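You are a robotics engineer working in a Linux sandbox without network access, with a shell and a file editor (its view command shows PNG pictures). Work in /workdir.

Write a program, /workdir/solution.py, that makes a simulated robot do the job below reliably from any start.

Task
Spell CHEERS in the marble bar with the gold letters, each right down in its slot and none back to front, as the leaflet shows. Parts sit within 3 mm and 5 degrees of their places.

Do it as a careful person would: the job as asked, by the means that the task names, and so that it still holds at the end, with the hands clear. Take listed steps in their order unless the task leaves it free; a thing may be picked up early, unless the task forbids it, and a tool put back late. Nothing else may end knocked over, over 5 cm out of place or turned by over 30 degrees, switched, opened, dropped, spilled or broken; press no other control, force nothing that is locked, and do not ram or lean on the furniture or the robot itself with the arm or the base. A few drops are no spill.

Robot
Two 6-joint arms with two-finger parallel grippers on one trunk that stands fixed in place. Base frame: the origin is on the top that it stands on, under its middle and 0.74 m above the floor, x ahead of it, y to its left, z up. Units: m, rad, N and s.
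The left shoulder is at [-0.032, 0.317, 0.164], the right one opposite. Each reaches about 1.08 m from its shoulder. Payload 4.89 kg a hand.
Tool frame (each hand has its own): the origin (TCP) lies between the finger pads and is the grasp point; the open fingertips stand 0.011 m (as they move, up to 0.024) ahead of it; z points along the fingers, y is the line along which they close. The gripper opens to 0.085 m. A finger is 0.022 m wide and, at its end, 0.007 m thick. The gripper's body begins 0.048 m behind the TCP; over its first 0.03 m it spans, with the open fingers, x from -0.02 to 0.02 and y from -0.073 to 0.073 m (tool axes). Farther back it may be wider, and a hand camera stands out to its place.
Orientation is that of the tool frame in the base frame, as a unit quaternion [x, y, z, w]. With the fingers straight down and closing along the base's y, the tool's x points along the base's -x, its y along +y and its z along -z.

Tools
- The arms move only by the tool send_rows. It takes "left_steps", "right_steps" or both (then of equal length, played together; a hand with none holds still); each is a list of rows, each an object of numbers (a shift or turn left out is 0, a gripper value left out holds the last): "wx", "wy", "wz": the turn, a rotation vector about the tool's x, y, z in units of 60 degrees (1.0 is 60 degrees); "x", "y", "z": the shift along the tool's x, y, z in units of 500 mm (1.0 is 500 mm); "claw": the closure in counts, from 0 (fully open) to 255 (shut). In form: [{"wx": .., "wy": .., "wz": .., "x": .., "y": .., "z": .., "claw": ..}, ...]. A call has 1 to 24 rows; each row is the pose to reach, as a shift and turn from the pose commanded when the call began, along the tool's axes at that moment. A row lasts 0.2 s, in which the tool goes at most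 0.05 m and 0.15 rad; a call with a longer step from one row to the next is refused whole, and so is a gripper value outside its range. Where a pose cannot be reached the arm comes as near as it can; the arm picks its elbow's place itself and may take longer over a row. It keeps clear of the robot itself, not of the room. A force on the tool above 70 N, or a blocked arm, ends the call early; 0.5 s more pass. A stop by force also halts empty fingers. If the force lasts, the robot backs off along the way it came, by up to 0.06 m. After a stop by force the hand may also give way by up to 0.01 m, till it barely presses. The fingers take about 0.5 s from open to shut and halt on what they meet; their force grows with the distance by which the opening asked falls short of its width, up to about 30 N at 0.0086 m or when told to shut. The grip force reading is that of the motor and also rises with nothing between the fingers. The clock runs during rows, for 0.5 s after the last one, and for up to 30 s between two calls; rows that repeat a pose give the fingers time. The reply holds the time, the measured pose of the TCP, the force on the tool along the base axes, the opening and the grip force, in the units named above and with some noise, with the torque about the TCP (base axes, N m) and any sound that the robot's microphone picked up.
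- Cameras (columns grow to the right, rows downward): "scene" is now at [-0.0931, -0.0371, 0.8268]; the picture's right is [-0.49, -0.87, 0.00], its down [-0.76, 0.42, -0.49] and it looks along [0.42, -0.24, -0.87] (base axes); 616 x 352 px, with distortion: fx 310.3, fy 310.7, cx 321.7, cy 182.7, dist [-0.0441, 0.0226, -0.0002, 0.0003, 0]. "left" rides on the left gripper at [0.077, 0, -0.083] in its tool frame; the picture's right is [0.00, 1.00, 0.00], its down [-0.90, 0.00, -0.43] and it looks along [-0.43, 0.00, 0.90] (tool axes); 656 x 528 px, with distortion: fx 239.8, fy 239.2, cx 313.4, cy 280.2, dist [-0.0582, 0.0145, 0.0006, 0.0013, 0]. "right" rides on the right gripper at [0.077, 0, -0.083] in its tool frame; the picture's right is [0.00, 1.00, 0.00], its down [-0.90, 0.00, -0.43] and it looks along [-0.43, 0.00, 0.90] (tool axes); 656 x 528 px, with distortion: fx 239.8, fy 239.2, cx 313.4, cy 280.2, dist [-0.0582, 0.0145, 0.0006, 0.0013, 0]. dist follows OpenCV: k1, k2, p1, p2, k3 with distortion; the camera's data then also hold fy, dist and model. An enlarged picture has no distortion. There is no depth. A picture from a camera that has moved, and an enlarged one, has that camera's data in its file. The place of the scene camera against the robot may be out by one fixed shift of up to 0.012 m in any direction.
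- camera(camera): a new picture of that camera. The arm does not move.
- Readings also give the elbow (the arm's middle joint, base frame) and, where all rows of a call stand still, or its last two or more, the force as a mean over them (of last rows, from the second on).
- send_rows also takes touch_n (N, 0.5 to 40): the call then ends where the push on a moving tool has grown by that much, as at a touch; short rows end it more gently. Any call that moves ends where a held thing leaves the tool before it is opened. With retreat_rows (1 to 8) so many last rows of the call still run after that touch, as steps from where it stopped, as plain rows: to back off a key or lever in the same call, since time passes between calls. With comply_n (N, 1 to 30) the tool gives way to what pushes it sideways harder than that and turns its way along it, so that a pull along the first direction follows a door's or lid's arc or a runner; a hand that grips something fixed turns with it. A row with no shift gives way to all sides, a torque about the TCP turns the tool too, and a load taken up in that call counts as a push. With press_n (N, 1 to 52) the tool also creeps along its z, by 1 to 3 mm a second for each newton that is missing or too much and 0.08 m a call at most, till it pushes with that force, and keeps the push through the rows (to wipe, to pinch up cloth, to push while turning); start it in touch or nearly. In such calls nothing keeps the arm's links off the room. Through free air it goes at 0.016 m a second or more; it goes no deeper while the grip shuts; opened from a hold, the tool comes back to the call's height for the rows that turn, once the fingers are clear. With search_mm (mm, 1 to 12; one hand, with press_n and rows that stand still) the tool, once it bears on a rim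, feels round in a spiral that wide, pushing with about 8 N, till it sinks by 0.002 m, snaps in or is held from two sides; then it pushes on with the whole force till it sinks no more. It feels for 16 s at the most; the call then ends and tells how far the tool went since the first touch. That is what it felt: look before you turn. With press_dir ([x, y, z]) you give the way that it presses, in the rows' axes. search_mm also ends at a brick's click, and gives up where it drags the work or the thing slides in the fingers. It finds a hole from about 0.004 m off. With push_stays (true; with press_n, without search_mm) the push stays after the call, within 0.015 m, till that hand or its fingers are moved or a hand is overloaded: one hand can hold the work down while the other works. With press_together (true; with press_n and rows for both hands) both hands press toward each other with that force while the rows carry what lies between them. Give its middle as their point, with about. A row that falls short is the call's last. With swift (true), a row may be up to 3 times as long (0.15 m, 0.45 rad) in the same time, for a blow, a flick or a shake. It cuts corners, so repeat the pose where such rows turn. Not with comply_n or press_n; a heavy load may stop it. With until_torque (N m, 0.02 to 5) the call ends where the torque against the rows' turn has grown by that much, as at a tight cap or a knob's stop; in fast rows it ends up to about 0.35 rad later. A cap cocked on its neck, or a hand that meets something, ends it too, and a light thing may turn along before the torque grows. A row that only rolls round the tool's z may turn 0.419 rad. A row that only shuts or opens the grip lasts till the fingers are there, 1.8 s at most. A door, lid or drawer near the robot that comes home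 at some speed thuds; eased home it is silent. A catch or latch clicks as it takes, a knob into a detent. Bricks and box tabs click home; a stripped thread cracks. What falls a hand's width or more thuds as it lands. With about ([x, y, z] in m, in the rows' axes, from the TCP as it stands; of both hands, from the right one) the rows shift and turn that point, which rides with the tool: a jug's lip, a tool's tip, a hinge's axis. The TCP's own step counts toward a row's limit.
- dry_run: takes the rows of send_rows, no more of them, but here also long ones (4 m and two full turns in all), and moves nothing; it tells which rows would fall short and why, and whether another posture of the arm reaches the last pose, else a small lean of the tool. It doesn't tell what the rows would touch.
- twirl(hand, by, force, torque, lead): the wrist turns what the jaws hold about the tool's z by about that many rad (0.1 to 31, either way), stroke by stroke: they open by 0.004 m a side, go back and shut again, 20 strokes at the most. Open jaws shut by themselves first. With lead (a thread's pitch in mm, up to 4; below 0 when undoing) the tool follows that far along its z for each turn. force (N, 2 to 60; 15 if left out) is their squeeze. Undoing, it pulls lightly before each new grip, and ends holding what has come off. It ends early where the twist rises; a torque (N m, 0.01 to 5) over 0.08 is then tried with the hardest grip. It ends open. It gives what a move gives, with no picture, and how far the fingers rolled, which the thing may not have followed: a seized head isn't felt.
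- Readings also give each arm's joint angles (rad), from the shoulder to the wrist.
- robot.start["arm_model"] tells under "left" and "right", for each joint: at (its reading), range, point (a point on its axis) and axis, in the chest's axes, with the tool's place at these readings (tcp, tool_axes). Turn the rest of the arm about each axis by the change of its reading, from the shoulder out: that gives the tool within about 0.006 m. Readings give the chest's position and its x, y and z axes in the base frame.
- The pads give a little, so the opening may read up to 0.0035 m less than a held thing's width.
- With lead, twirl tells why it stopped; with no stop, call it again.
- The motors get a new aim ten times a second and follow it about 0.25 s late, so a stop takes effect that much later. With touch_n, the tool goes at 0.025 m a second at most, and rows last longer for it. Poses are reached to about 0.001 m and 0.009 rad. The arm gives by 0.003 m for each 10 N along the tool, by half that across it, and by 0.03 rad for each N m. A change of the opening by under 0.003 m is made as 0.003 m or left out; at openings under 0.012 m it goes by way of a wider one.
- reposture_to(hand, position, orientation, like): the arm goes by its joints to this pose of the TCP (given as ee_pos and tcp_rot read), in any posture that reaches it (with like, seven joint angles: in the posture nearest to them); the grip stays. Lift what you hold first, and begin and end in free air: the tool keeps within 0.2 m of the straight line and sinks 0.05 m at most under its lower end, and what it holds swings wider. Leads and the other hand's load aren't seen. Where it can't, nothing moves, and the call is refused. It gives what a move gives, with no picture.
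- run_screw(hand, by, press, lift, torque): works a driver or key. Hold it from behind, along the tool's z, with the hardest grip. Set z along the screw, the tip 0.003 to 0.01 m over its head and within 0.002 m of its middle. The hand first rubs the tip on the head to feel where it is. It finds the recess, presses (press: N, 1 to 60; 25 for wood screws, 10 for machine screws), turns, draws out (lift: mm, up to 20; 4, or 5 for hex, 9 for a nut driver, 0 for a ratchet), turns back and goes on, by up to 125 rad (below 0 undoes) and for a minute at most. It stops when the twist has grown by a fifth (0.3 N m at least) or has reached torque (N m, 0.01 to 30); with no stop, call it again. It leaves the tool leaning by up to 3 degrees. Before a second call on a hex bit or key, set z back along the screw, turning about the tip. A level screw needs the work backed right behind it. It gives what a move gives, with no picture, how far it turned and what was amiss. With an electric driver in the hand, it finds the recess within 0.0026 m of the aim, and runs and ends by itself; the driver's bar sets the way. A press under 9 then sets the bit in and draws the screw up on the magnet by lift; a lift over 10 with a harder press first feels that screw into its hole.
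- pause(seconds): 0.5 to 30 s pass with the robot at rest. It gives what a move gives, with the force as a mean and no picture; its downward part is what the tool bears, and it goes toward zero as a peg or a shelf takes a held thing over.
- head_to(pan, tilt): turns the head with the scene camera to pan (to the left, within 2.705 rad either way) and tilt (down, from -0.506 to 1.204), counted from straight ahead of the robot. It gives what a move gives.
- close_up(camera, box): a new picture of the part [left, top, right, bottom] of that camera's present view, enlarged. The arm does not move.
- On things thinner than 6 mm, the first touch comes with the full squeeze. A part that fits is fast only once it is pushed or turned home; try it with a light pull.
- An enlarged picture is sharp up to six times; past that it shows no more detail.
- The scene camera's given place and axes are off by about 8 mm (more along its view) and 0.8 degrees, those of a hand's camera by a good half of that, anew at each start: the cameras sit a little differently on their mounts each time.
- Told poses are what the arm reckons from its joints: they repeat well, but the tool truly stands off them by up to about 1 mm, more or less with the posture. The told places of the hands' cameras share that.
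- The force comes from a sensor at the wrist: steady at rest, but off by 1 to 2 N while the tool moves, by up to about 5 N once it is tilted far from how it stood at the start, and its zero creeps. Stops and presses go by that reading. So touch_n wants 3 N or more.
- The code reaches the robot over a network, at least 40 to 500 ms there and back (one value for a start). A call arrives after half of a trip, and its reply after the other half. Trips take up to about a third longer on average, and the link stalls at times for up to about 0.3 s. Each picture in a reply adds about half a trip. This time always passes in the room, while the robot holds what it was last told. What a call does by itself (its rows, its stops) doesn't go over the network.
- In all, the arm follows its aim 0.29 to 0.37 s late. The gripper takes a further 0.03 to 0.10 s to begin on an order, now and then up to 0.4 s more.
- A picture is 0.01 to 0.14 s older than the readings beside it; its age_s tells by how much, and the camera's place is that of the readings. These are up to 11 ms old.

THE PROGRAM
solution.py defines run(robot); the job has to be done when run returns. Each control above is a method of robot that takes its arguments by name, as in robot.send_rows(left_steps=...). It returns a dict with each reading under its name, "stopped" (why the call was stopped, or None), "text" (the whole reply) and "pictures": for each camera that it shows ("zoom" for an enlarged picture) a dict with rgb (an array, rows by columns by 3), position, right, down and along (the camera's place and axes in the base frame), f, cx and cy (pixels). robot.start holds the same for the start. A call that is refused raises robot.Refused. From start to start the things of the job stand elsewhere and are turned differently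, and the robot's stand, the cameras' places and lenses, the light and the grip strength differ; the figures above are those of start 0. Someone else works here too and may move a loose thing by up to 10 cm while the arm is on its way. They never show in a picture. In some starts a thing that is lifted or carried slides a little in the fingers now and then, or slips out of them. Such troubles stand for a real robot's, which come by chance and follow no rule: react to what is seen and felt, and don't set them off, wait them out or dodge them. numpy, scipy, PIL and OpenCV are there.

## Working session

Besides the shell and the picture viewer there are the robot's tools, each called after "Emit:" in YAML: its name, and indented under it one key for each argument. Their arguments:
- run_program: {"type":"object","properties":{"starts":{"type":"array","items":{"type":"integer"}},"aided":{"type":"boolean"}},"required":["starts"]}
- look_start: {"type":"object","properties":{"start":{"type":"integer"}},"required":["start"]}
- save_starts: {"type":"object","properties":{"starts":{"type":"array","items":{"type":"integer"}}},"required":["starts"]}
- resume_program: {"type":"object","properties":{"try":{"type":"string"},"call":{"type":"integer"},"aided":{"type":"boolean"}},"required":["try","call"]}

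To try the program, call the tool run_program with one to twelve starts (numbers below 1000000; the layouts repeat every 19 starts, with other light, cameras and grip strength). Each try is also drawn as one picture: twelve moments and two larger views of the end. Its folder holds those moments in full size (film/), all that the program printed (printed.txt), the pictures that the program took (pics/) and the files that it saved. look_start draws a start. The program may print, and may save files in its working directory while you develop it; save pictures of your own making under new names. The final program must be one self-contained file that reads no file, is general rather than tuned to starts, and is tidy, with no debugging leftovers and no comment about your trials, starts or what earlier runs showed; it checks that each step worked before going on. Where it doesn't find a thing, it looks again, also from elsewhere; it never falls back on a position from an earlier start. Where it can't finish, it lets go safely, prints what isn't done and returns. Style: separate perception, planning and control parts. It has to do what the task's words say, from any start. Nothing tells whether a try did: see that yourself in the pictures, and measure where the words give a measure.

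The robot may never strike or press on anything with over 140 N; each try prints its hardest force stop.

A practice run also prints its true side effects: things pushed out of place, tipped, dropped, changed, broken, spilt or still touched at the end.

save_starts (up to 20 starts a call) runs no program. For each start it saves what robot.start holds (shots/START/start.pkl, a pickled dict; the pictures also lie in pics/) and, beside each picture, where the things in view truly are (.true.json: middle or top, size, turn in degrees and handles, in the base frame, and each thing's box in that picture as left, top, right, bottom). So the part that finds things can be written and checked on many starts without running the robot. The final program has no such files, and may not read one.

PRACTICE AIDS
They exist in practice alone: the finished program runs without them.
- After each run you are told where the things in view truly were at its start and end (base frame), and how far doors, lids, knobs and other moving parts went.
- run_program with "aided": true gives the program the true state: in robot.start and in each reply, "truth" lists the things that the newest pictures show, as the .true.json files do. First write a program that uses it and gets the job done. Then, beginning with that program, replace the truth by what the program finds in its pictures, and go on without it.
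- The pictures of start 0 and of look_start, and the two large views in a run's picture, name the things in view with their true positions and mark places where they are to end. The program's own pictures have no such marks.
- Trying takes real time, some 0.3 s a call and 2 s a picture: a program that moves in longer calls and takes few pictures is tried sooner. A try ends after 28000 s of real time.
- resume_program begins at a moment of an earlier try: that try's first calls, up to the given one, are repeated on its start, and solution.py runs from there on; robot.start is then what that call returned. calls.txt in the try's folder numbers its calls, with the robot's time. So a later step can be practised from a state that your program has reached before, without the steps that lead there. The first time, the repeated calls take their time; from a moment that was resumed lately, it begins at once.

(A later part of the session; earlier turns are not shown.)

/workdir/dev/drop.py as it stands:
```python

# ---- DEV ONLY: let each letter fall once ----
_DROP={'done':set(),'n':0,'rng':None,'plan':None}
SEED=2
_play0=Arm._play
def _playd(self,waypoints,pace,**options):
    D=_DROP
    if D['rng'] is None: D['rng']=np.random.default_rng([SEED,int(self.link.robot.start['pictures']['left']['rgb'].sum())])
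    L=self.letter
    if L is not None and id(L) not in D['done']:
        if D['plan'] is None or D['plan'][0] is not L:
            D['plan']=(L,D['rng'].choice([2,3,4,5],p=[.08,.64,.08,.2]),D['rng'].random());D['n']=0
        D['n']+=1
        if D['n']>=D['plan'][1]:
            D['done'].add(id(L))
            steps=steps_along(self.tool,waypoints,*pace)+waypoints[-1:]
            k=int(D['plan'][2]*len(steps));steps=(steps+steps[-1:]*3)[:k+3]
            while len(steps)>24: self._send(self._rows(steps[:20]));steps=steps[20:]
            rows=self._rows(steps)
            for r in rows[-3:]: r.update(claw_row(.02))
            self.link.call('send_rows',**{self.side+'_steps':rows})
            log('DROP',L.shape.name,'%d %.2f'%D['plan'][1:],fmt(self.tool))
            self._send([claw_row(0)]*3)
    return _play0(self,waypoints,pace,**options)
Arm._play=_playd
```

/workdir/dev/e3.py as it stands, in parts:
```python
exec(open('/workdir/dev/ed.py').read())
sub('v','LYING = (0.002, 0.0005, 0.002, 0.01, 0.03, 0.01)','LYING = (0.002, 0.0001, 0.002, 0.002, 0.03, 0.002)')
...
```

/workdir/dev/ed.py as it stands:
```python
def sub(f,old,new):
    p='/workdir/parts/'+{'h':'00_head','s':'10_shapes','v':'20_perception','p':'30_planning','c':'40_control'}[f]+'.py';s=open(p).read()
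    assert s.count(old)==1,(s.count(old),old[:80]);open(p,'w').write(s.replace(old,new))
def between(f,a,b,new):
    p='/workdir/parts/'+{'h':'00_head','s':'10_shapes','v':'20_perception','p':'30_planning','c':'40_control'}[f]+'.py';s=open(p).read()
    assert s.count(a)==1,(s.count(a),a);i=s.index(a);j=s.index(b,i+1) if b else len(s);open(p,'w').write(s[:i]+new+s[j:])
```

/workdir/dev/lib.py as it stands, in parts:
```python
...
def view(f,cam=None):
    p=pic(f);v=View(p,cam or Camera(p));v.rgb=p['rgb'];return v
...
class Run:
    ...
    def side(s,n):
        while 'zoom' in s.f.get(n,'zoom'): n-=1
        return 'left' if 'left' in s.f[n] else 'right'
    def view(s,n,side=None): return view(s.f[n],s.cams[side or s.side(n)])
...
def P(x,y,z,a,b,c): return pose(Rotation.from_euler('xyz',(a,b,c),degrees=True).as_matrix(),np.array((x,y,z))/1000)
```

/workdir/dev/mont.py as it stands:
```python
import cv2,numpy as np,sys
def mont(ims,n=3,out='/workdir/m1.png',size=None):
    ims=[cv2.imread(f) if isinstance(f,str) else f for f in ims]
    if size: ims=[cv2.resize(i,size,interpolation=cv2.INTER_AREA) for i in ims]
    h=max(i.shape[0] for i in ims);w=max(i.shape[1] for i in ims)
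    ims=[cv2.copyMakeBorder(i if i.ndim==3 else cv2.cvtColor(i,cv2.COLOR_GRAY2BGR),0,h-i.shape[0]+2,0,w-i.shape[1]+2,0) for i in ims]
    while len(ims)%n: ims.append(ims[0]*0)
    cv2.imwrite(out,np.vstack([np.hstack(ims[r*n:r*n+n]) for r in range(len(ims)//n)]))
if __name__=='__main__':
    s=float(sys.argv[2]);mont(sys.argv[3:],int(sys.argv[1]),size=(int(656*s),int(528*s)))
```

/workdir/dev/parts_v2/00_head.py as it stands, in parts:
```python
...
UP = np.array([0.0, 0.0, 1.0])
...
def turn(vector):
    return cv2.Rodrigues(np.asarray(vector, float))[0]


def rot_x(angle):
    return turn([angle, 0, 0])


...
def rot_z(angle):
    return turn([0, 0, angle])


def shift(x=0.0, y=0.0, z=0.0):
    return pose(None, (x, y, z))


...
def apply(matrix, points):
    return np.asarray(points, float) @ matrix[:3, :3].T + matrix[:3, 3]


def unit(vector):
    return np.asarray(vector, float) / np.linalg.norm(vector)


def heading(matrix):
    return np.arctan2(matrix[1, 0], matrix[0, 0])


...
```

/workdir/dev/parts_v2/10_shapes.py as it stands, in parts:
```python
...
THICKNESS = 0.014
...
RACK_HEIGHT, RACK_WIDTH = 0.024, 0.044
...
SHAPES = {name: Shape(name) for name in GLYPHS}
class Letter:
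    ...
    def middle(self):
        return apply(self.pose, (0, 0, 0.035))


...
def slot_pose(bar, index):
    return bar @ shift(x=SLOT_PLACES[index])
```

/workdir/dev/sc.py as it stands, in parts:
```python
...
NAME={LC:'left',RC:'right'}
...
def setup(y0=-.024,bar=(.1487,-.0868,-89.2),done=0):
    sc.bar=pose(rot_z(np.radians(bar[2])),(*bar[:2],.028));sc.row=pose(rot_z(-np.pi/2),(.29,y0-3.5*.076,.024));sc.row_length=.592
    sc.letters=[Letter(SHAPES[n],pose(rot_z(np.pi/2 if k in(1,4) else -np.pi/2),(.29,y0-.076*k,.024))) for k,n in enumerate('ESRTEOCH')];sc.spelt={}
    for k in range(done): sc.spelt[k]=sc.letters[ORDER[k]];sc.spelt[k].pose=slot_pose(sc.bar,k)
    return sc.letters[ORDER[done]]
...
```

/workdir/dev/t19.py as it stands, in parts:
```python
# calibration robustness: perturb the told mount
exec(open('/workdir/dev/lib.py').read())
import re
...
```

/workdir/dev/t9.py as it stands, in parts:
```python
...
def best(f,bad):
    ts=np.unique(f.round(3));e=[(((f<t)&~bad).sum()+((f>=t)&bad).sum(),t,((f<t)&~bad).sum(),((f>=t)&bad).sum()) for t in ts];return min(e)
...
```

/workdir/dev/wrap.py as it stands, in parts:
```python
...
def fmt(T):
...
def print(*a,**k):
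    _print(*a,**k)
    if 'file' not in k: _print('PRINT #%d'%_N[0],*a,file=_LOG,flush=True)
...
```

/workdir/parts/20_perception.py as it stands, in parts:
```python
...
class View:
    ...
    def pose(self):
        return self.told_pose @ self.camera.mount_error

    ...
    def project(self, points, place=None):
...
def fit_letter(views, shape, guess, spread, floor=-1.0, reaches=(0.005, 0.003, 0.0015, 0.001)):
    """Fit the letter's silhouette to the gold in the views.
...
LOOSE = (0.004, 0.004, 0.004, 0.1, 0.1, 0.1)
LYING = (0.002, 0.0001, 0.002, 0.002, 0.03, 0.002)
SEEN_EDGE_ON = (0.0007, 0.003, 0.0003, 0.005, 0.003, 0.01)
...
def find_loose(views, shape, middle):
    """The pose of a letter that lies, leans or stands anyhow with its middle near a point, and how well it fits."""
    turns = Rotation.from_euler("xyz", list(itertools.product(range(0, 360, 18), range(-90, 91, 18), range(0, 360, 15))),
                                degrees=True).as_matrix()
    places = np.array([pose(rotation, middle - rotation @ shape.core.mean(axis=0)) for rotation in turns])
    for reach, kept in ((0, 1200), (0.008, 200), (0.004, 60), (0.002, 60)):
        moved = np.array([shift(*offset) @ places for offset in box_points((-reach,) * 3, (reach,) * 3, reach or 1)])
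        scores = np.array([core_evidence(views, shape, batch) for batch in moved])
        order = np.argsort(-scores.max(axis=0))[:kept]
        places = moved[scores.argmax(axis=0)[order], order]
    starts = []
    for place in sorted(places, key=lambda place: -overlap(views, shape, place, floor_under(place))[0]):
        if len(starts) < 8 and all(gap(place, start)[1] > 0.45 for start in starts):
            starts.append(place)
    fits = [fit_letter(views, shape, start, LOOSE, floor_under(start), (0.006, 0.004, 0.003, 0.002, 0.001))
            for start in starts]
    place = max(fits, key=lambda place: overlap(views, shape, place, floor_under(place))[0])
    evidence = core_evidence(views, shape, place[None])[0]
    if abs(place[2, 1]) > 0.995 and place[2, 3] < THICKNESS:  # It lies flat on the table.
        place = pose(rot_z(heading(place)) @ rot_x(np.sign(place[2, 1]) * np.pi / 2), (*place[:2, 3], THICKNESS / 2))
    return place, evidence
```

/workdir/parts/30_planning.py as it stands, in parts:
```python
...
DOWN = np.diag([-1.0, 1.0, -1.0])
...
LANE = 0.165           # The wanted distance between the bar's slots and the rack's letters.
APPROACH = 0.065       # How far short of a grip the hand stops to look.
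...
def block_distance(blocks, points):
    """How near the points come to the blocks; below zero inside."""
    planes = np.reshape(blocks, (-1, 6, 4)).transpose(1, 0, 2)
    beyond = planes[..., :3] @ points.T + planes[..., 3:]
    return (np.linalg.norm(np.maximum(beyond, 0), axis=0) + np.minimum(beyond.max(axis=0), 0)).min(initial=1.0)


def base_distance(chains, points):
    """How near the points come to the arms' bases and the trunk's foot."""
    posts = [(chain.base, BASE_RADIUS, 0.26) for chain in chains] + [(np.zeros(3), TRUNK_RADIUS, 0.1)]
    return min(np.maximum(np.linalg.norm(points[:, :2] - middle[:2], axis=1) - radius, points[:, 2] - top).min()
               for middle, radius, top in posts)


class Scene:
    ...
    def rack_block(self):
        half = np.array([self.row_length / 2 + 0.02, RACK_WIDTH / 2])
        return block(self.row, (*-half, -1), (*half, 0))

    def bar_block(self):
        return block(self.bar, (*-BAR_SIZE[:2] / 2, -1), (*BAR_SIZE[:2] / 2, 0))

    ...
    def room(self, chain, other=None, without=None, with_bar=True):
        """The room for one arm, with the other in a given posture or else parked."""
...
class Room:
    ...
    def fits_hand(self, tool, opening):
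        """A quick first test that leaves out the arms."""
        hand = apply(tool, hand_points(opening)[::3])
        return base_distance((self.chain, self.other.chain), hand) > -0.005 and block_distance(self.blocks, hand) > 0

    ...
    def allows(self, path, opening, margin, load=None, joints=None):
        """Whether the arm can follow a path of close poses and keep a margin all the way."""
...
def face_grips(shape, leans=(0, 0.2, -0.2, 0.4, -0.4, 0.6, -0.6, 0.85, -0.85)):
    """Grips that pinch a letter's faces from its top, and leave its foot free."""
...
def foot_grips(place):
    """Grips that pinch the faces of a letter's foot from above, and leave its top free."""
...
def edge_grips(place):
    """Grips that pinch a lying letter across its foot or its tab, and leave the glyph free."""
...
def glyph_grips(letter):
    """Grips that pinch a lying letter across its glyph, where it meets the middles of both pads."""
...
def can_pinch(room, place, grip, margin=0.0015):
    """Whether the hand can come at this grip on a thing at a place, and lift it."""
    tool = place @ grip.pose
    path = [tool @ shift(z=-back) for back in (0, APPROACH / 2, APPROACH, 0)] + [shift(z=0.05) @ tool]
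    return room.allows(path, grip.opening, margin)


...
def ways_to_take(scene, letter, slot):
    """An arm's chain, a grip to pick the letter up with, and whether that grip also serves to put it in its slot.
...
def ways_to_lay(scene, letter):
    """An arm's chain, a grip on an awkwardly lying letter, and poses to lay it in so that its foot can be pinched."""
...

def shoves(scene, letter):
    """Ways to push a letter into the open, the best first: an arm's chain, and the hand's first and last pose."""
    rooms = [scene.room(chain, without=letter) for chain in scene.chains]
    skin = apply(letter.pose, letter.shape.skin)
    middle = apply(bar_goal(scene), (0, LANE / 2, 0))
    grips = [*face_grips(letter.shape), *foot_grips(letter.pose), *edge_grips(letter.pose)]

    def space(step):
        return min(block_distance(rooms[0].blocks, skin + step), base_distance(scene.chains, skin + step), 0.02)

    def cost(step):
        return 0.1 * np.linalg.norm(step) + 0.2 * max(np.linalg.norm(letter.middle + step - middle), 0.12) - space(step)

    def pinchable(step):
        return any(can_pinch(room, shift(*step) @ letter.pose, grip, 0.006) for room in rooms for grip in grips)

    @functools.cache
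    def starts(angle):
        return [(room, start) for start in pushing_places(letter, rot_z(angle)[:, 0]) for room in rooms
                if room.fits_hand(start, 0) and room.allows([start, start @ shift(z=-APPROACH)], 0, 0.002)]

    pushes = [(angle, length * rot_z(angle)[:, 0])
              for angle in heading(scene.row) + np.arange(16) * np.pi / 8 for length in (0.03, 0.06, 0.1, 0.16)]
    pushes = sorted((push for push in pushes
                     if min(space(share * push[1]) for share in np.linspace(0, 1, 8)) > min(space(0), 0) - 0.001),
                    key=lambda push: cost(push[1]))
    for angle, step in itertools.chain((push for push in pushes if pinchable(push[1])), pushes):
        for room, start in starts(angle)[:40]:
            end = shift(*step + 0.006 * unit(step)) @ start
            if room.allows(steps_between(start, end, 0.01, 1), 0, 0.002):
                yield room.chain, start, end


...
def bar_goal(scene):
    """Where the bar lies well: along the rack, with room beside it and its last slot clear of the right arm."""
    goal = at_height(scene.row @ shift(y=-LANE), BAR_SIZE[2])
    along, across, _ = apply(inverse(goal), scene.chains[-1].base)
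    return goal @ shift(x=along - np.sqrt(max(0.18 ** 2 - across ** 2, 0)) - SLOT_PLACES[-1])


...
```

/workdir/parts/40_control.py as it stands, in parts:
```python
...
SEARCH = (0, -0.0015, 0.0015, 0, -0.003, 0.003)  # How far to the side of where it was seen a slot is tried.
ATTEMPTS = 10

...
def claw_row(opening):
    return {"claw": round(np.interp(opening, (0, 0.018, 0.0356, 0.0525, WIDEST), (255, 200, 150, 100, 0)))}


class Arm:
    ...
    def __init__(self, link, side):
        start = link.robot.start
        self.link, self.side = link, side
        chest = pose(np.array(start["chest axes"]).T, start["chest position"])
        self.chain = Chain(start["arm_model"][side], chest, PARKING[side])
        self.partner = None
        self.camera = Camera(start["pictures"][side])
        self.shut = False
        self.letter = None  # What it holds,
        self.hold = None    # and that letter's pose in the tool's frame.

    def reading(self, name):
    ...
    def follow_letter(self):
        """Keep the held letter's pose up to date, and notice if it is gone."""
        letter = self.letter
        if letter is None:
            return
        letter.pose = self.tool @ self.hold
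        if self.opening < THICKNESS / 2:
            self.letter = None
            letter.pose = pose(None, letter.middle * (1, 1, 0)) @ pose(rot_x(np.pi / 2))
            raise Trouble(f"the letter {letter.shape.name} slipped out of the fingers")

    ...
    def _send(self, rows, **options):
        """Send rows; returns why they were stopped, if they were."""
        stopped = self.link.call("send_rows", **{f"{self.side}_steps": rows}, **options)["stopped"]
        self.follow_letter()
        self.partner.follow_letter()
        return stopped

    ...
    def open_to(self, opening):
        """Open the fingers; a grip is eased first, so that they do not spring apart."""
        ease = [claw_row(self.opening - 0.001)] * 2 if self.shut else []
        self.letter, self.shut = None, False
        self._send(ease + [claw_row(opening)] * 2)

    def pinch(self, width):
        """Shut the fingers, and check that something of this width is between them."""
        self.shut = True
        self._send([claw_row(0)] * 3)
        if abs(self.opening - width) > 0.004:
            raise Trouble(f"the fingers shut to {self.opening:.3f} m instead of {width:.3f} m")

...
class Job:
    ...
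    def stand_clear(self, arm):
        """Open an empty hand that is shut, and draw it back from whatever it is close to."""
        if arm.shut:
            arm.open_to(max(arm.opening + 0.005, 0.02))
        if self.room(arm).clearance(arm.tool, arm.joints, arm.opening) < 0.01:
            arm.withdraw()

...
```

```bash
cd /workdir; cat > /tmp/e.py <<'EOF'
exec(open('/workdir/dev/ed.py').read())
sub('v','LYING = (0.002, 0.0001, 0.002, 0.002, 0.03, 0.002)','LYING = (0.002, 1e-6, 0.002, 1e-5, 0.03, 1e-5)')
between('v','    if abs(place[2, 1]) > 0.995 and','    return place, evidence','''    if abs(place[2, 1]) > 0.96 and apply(place, (0, 0, 0.03))[2] < (RACK_HEIGHT + THICKNESS / 2) / 2:
        # Too low to be propped on anything: it lies flat on the table.
        reading = np.sign(place[2, 1]) * np.cross(UP, place[:3, 2])
        flat = rot_z(np.arctan2(reading[1], reading[0])) @ rot_x(np.sign(place[2, 1]) * np.pi / 2)
        place = fit_letter(views, shape, pose(flat, (*place[:2, 3], THICKNESS / 2)), LYING)
''')
sub('c','''        self.shut = False
        self.letter = None  # What it holds,
        self.hold = None    # and that letter's pose in the tool's frame.
''','''        self.pinched = None  # The width that the fingers are shut on.
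        self.letter = None   # What it holds,
        self.hold = None     # and that letter's pose in the tool's frame.
''')
sub('c','if self.opening < THICKNESS / 2:','if self.opening < self.pinched - 0.006:')
sub('c','''* 2 if self.shut else []
        self.letter, self.shut = None, False''','''* 2 if self.pinched else []
        self.letter = self.pinched = None''')
sub('c','''        """Shut the fingers, and check that something of this width is between them."""
        self.shut = True
        self._send([claw_row(0)] * 3)
''','''        """Squeeze with the full force, and check that something of this width is between the fingers."""
        self.pinched = width
        self._send([claw_row(width - 0.01 if width > 0.022 else 0)] * 3)
''')
sub('c','        if arm.shut:\n','        if arm.pinched:\n')
sub('c','ATTEMPTS = 10','ATTEMPTS = 15')
EOF
python3 /tmp/e.py; grep -n "\.shut" parts/*.py dev/wrap.py dev/drop.py; cat > /tmp/a.py <<'EOF'
exec(open('/workdir/dev/lib.py').read())
import re
for name in ('026_start202','026_start208','026_start205'):
    r=Run(name)
    for m in re.finditer(r"  find #(\d+)-(\d+) +-> None (\w)(\([^)]*\)) mid \[([^]]*)\] TRUE \w \[([^]]*)\] \{'yaw': (\S+), 'tilt': (\d+)",open(r.d+'log.txt').read()):
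        old=list(map(float,m.group(4)[1:-1].replace('|','').split()))
        if m.group(8)!='90' or old[2]==7: continue
        vs=[r.view(n) for n in r.f if int(m.group(1))<n<=int(m.group(2)) and r.side(n)==r.side(int(m.group(2)))][-5:]
        p,e=find_loose(vs,SHAPES[m.group(3)],np.array(list(map(float,m.group(5).split())))+(0,0,.008))
        print(m.group(3),m.group(4),fmt(p),apply(p,(0,0,.0305)),m.group(6),m.group(7),flush=True)
EOF
timeout 500 python3 /tmp/a.py
```

```text
C (209.3 -117.5 10.5 | -90.4 6.8 1.6) (209.7 -117.7 7.0 | -90.0 0.0 1.9) [ 0.2087 -0.0872  0.007 ] 0.209, -0.088, 0.007 2.0
C (209.0 -196.2 10.9 | -90.3 9.3 1.3) (209.5 -196.4 7.0 | -90.0 0.0 1.6) [ 0.2086 -0.1659  0.007 ] 0.209, -0.167, 0.007 2.0
E (210.1 -196.8 10.0 | -91.5 8.8 -0.2) (210.4 -196.8 7.0 | -90.0 0.0 -0.2) [ 0.2105 -0.1663  0.007 ] 0.211, -0.167, 0.007 0.0
C (208.2 -196.7 10.2 | -91.2 6.9 0.0) (208.8 -196.9 7.0 | -90.0 0.0 0.7) [ 0.2084 -0.1664  0.007 ] 0.209, -0.167, 0.007 1.0
C (209.4 -118.2 11.7 | -90.2 8.6 -0.0) (209.7 -118.4 7.0 | -90.0 0.0 0.1) [ 0.2097 -0.0879  0.007 ] 0.209, -0.087, 0.007 0.0
C (176.0 6.1 22.0 | 90.5 35.7 2.0) (175.9 6.0 21.9 | 90.2 35.3 2.0) [ 0.1769 -0.0244  0.0218] 0.178, -0.025, 0.022 2.0
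R (188.9 -147.4 13.3 | 90.2 -9.2 169.7) (189.1 -146.7 7.0 | 90.0 0.0 169.5) [ 0.1946 -0.1167  0.007 ] 0.194, -0.116, 0.007 170.0
E (208.4 -136.8 9.6 | 91.7 8.7 0.0) (208.4 -136.8 7.0 | 90.0 0.0 0.1) [ 0.2084 -0.1673  0.007 ] 0.21, -0.168, 0.007 0.0
E (208.8 -107.0 9.2 | 90.6 6.3 -0.2) (209.0 -106.9 7.0 | 90.0 0.0 -0.2) [ 0.2089 -0.1374  0.007 ] 0.211, -0.137, 0.007 0.0
R (190.5 -178.7 35.7 | 89.5 1.2 -85.4) (190.5 -178.8 35.7 | 89.6 1.2 -85.4) [ 0.1601 -0.1812  0.0359] 0.162, -0.182, 0.035 -85.0
S (191.2 -137.5 12.6 | 91.6 -11.7 -174.7) (191.3 -137.4 7.0 | 90.0 -0.0 -174.0) [ 0.188  -0.1071  0.007 ] 0.189, -0.109, 0.007 -174.0
```

```bash
cd /workdir; cat > dev/t20.py <<'EOF'
exec(open('/workdir/dev/sc.py').read())
def poses(n,seed):
    rng=np.random.default_rng(seed)
    while n:
        ix=rng.integers(2);y0=rng.choice([-.024,-.074]);L=setup(y0,(.124,-.086,-89),ix)
        p=pose(rot_z(rng.uniform(0,6.3)),(rng.uniform(.15,.27),rng.uniform(-.62,-.33),.007))@pose(rot_x(rng.choice([-1,1])*np.pi/2))@shift(z=-.03)
        sk=apply(p,L.shape.skin)
        if block_distance([sc.bar_block(),sc.rack_block()],sk)<0 or base_distance(sc.chains,sk)<-.02: continue
        L.pose=p;n-=1;yield ix,y0,L
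res=[]
for ix,y0,L in poses(int(sys.argv[2]),int(sys.argv[1])):
    t=time.time();slot=slot_pose(sc.bar,ix);s='%s %.3f %s %.0f:'%(L.shape.name,y0,np.round(L.middle[:2]*1000),np.degrees(heading(L.pose)));ok=False
    for k in range(6):
        a=next(ways_to_take(sc,L,slot),None)
        if a: s+=' take '+NAME[a[0]];ok=True;break
        b=next(ways_to_lay(sc,L),None)
        if b: s+=' lay '+NAME[b[0]];ok=True;break
        c=next(shoves(sc,L),None)
        if not c: s+=' STUCK';break
        d=(c[2]-c[1])[:3,3];d-=.005*unit(d);L.pose=shift(*d)@L.pose;s+=' %s%s'%(NAME[c[0]][0],np.round(d[:2]*1000))
    print(s,'%.0fs'%(time.time()-t),flush=True);res.append(ok)
print(np.mean(res))
EOF
export OMP_NUM_THREADS=1; (timeout 560 python3 dev/t20.py 0 20 > /tmp/o0 2>&1 & timeout 560 python3 dev/t20.py 1 20 > /tmp/o1 2>&1; wait); cat /tmp/o0 /tmp/o1
```

```text
H -0.074 [ 150. -616.] 97: take right 1s
C -0.024 [ 151. -588.] 153: r[39. 93.] r[22. 22.] r[-22. -22.] r[22. 22.] r[-22. -22.] r[22. 22.] 70s
H -0.074 [ 193. -327.] -138: take left 1s
C -0.074 [ 218. -531.] -100: lay right 4s
H -0.024 [ 193. -511.] -145: lay right 1s
H -0.024 [ 208. -392.] 54: lay left 1s
C -0.074 [ 171. -598.] 146: lay right 2s
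H -0.024 [ 222. -347.] 38: lay left 0s
C -0.024 [ 209. -502.] -15: r[-29. -12.] r[12. 29.] r[  0. -31.] r[12. 29.] r[  0. -31.] r[12. 29.] 74s
H -0.024 [ 204. -405.] -17: take left 1s
C -0.074 [ 177. -392.] 173: take left 1s
H -0.074 [ 204. -355.] -165: take left 1s
H -0.024 [ 217. -350.] -86: lay left 1s
C -0.024 [ 162. -517.] -56: r[29. 12.] r[22. 22.] r[-29. -12.] r[22. 22.] STUCK 52s
C -0.074 [ 179. -545.] -157: take right 1s
C -0.074 [ 170. -537.] 82: r[29. 12.] r[12. 29.] r[ 0. 31.] STUCK 32s
H -0.074 [ 213. -538.] -68: r[-29.  12.] r[12. 29.] r[-12. -29.] r[12. 29.] r[-12. -29.] r[12. 29.] 52s
C -0.074 [ 194. -602.] 4: lay right 3s
C -0.024 [ 198. -500.] 21: r[  0. -31.] r[12. 29.] r[  0. -31.] lay right 41s
C -0.074 [ 208. -524.] -42: r[-31.   0.] r[23. 56.] l[  0. -31.] r[12. 29.] r[-22. -22.] r[22. 22.] 59s
0.7
C -0.074 [ 169. -340.] -17: lay left 0s
C -0.074 [ 203. -458.] -61: l[  0. -31.] r[-22. -22.] r[22. 22.] r[-22. -22.] r[22. 22.] r[-22. -22.] 53s
C -0.024 [ 220. -524.] -88: r[-31.   0.] r[22. 22.] r[-29. -12.] r[22. 22.] r[-29. -12.] r[31.  0.] 60s
H -0.024 [ 165. -508.] 164: r[39. 93.] l[  0. -31.] r[12. 29.] l[-12. -29.] r[12. 29.] l[-12. -29.] 47s
C -0.024 [ 206. -607.] -169: take right 1s
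H -0.074 [ 178. -372.] -146: l[ 29. -12.] l[ 0. 31.] lay left 19s
C -0.074 [ 180. -560.] -58: r[12. 29.] r[ 0. 31.] r[-22. -22.] r[22. 22.] r[-22. -22.] r[22. 22.] 61s
H -0.074 [ 167. -485.] -12: r[29. 12.] r[12. 29.] l[-12. -29.] r[12. 29.] l[-12. -29.] r[12. 29.] 49s
C -0.074 [ 218. -617.] 153: lay right 1s
C -0.074 [ 199. -531.] 59: lay right 2s
C -0.074 [ 202. -620.] 64: take right 3s
C -0.074 [ 223. -506.] 38: r[  0. -31.] lay right 15s
C -0.074 [ 206. -371.] -124: lay left 0s
H -0.074 [ 186. -599.] 88: lay right 5s
C -0.074 [ 161. -509.] -108: r[31.  0.] r[12. 29.] STUCK 26s
C -0.024 [ 209. -452.] -120: l[  0. -31.] STUCK 15s
H -0.074 [ 208. -510.] 132: r[-31.   0.] r[22. 22.] r[12. 29.] l[  0. -31.] r[ 0. 31.] l[  0. -31.] 52s
C -0.024 [ 189. -530.] 73: r[12. 29.] r[  0. -31.] lay right 20s
H -0.074 [ 175. -587.] 176: lay right 1s
H -0.074 [ 181. -398.] -77: take left 1s
0.6
```

```bash
cd /workdir; cat > /tmp/a.py <<'EOF'
exec(open('/workdir/dev/sc.py').read())
for y0,ix in((-.024,0),(-.074,1)):
    L=setup(y0,(.124,-.086,-89),ix);L.pose=P(200,-500,7,90,0,0)
    rooms=[sc.room(c,without=L) for c in sc.chains]
    leans=[(0,0)]+[(a,b) for a in(.25,.5,.75) for b in np.arange(8)*np.pi/4]
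    print('count of feasible tips (left/right); columns x',np.arange(.16,.27,.02))
    for y in np.arange(-.36,-.64,-.03):
        s=''
        for x in np.arange(.16,.27,.02):
            n=[0,0];best=[9,9]
            for (a,b),yaw in itertools.product(leans,np.arange(4)*np.pi/2):
                t=pose(turn(a*rot_z(b)[:,1])@rot_z(yaw)@DOWN,(x,y,.006+.006*a))@shift(z=-.024)
                for k,r in enumerate(rooms):
                    if r.fits_hand(t,0) and r.allows([t,t@shift(z=-APPROACH)],0,.002): n[k]+=1;best[k]=min(best[k],a)
            s+='  %2d/%2d'%tuple(n)
        print('%.2f'%y,s)
EOF
time python3 /tmp/a.py
```

```text
count of feasible tips (left/right); columns x [0.16 0.18 0.2  0.22 0.24 0.26]
-0.36    3/ 0   5/ 0   6/ 3   8/ 1   7/ 0   0/ 0
-0.39    0/ 0   1/ 0   0/ 0   1/ 0   4/ 0   0/ 0
-0.42    0/ 0   0/ 0   0/ 0   1/ 0   2/ 0   0/ 0
-0.45    0/ 0   0/ 0   0/ 1   0/ 0   0/ 0   0/ 0
-0.48    0/ 0   0/ 1   0/ 3   1/ 1   3/ 0   0/ 0
-0.51    0/ 4   0/ 3   0/ 3   1/ 2   4/ 0   0/ 0
-0.54    0/ 8   0/ 6   0/ 5   0/ 3   0/ 4   0/ 0
-0.57    0/10   0/ 9   0/10   0/ 8   0/11   0/ 0
-0.60    0/20   0/19   0/21   0/20   0/18   0/ 0
-0.63    0/28   0/32   0/30   0/27   0/25   0/18
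count of feasible tips (left/right); columns x [0.16 0.18 0.2  0.22 0.24 0.26]
-0.36    3/ 0   5/ 0   6/ 3   8/ 1   7/ 0   0/ 0
-0.39    0/ 0   1/ 0   1/ 0   2/ 0   5/ 0   0/ 0
-0.42    0/ 0   0/ 0   0/ 0   1/ 0   2/ 0   0/ 0
-0.45    0/ 0   0/ 0   0/ 0   0/ 0   0/ 0   0/ 0
-0.48    0/ 0   0/ 3   0/ 2   0/ 2   0/ 5   0/ 0
-0.51    0/ 5   0/ 5   0/ 9   0/ 8   0/11   0/ 0
-0.54    0/ 9   0/13   0/13   0/13   0/16   0/ 0
-0.57    0/14   0/14   0/20   0/20   0/20   0/ 0
-0.60    0/23   0/23   0/27   0/24   0/25   0/ 0
-0.63    0/28   0/32   0/30   0/27   0/30   0/ 0
real	0m30.784s
user	0m30.631s
sys	0m0.106s
```

```bash
cd /workdir; cat > /tmp/e.py <<'EOF'
exec(open('/workdir/dev/ed.py').read())
between('p','def shoves(scene, letter):','    @functools.cache\n    def starts','''def shoves(scene, letter):
    """Ways to push a letter into the open, the best first: an arm's chain, and the hand's first and last pose."""
    rooms = [scene.room(chain, without=letter) for chain in scene.chains]
    skin = apply(letter.pose, letter.shape.skin)
    lane = apply(bar_goal(scene), (0, LANE / 2, 0))
    grips = [*face_grips(letter.shape), *foot_grips(letter.pose), *edge_grips(letter.pose), *glyph_grips(letter)]

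    def space(step):
        return min(block_distance(rooms[0].blocks, skin + step), base_distance(scene.chains, skin + step), 0.02)

    def cost(step):
        middle = letter.middle + step
        astray = max(np.linalg.norm(middle - lane), 0.12)
        cramped = max(0.15 - base_distance(scene.chains, middle[None]), 0)
        return 0.1 * np.linalg.norm(step) + 0.15 * astray + 0.8 * cramped - space(step)

    def pinchable(step):
        places = [shift(*step + error * unit(step)) @ letter.pose for error in (0.008, -0.008)]
        return any(all(room.fits_hand(place @ grip.pose, grip.opening) and can_pinch(room, place, grip)
                       for place in places) for room in rooms for grip in grips)

''')
sub('p','''    for angle, step in itertools.chain((push for push in pushes if pinchable(push[1])), pushes):
        for room, start in starts(angle)[:40]:
''','''    for angle, step in itertools.chain((push for push in pushes if starts(push[0]) and pinchable(push[1])), pushes):
        for room, start in starts(angle)[:40]:
''')
EOF
python3 /tmp/e.py; export OMP_NUM_THREADS=1; (timeout 560 python3 dev/t20.py 0 20 > /tmp/o0 2>&1 & timeout 560 python3 dev/t20.py 1 20 > /tmp/o1 2>&1; wait); cat /tmp/o0 /tmp/o1 | grep -v ": take\|: lay"
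```

```text
C -0.024 [ 151. -588.] 153: r[ 43. -43.] take right 5s
C -0.024 [ 209. -502.] -15: r[   0. -101.] lay right 8s
C -0.024 [ 162. -517.] -56: r[ -62. -149.] take right 3s
C -0.074 [ 170. -537.] 82: r[   0. -101.] lay right 4s
H -0.074 [ 213. -538.] -68: r[-39. -93.] take right 3s
C -0.024 [ 198. -500.] 21: r[   0. -101.] lay right 9s
C -0.074 [ 208. -524.] -42: r[   0. -101.] lay right 3s
1.0
C -0.074 [ 203. -458.] -61: l[  0. -31.] r[-114. -114.] take right 14s
C -0.024 [ 220. -524.] -88: r[   0. -101.] take right 4s
H -0.024 [ 165. -508.] 164: r[   0. -161.] take right 3s
H -0.074 [ 178. -372.] -146: l[ 29. -12.] l[ 0. 61.] lay left 10s
C -0.074 [ 180. -560.] -58: r[-39. -93.] lay right 7s
H -0.074 [ 167. -485.] -12: r[61.  0.] l[  0. -31.] r[-12.  29.] l[  0. -31.] r[ 12. -29.] lay right 51s
C -0.074 [ 223. -506.] 38: r[   0. -161.] take right 4s
C -0.074 [ 161. -509.] -108: r[ -62. -149.] take right 4s
C -0.024 [ 209. -452.] -120: l[ 12. -29.] STUCK 11s
H -0.074 [ 208. -510.] 132: r[   0. -101.] take right 2s
C -0.024 [ 189. -530.] 73: r[   0. -101.] lay right 9s
0.95
```

```bash
cd /workdir; cat > /tmp/a.py <<'EOF'
exec(open('/workdir/dev/lib.py').read())
ims=[]
for s in (4,12,0,7,9,15):
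  for c in ('right',):
    v=view('shots/%d/pics/000_%s.png'%(s,c));im=v.rgb[:,:,::-1].copy()
    for y,col in((-.6,(0,255,0)),(-.7,(0,0,255)),(-.8,(255,0,0))):
        cv2.polylines(im,[v.project(np.linspace((-.1,y,0),(.4,y,0),20)).astype(np.int32)],False,col,1)
    for x,col in((0,(0,255,255)),(-.1,(255,0,255))):
        cv2.polylines(im,[v.project(np.linspace((x,-.5,0),(x,-.8,0),20)).astype(np.int32)],False,col,1)
    ims.append(im)
mont(ims,3,size=(437,352))
EOF
python3 /tmp/a.py
```

```text
(no output)
```

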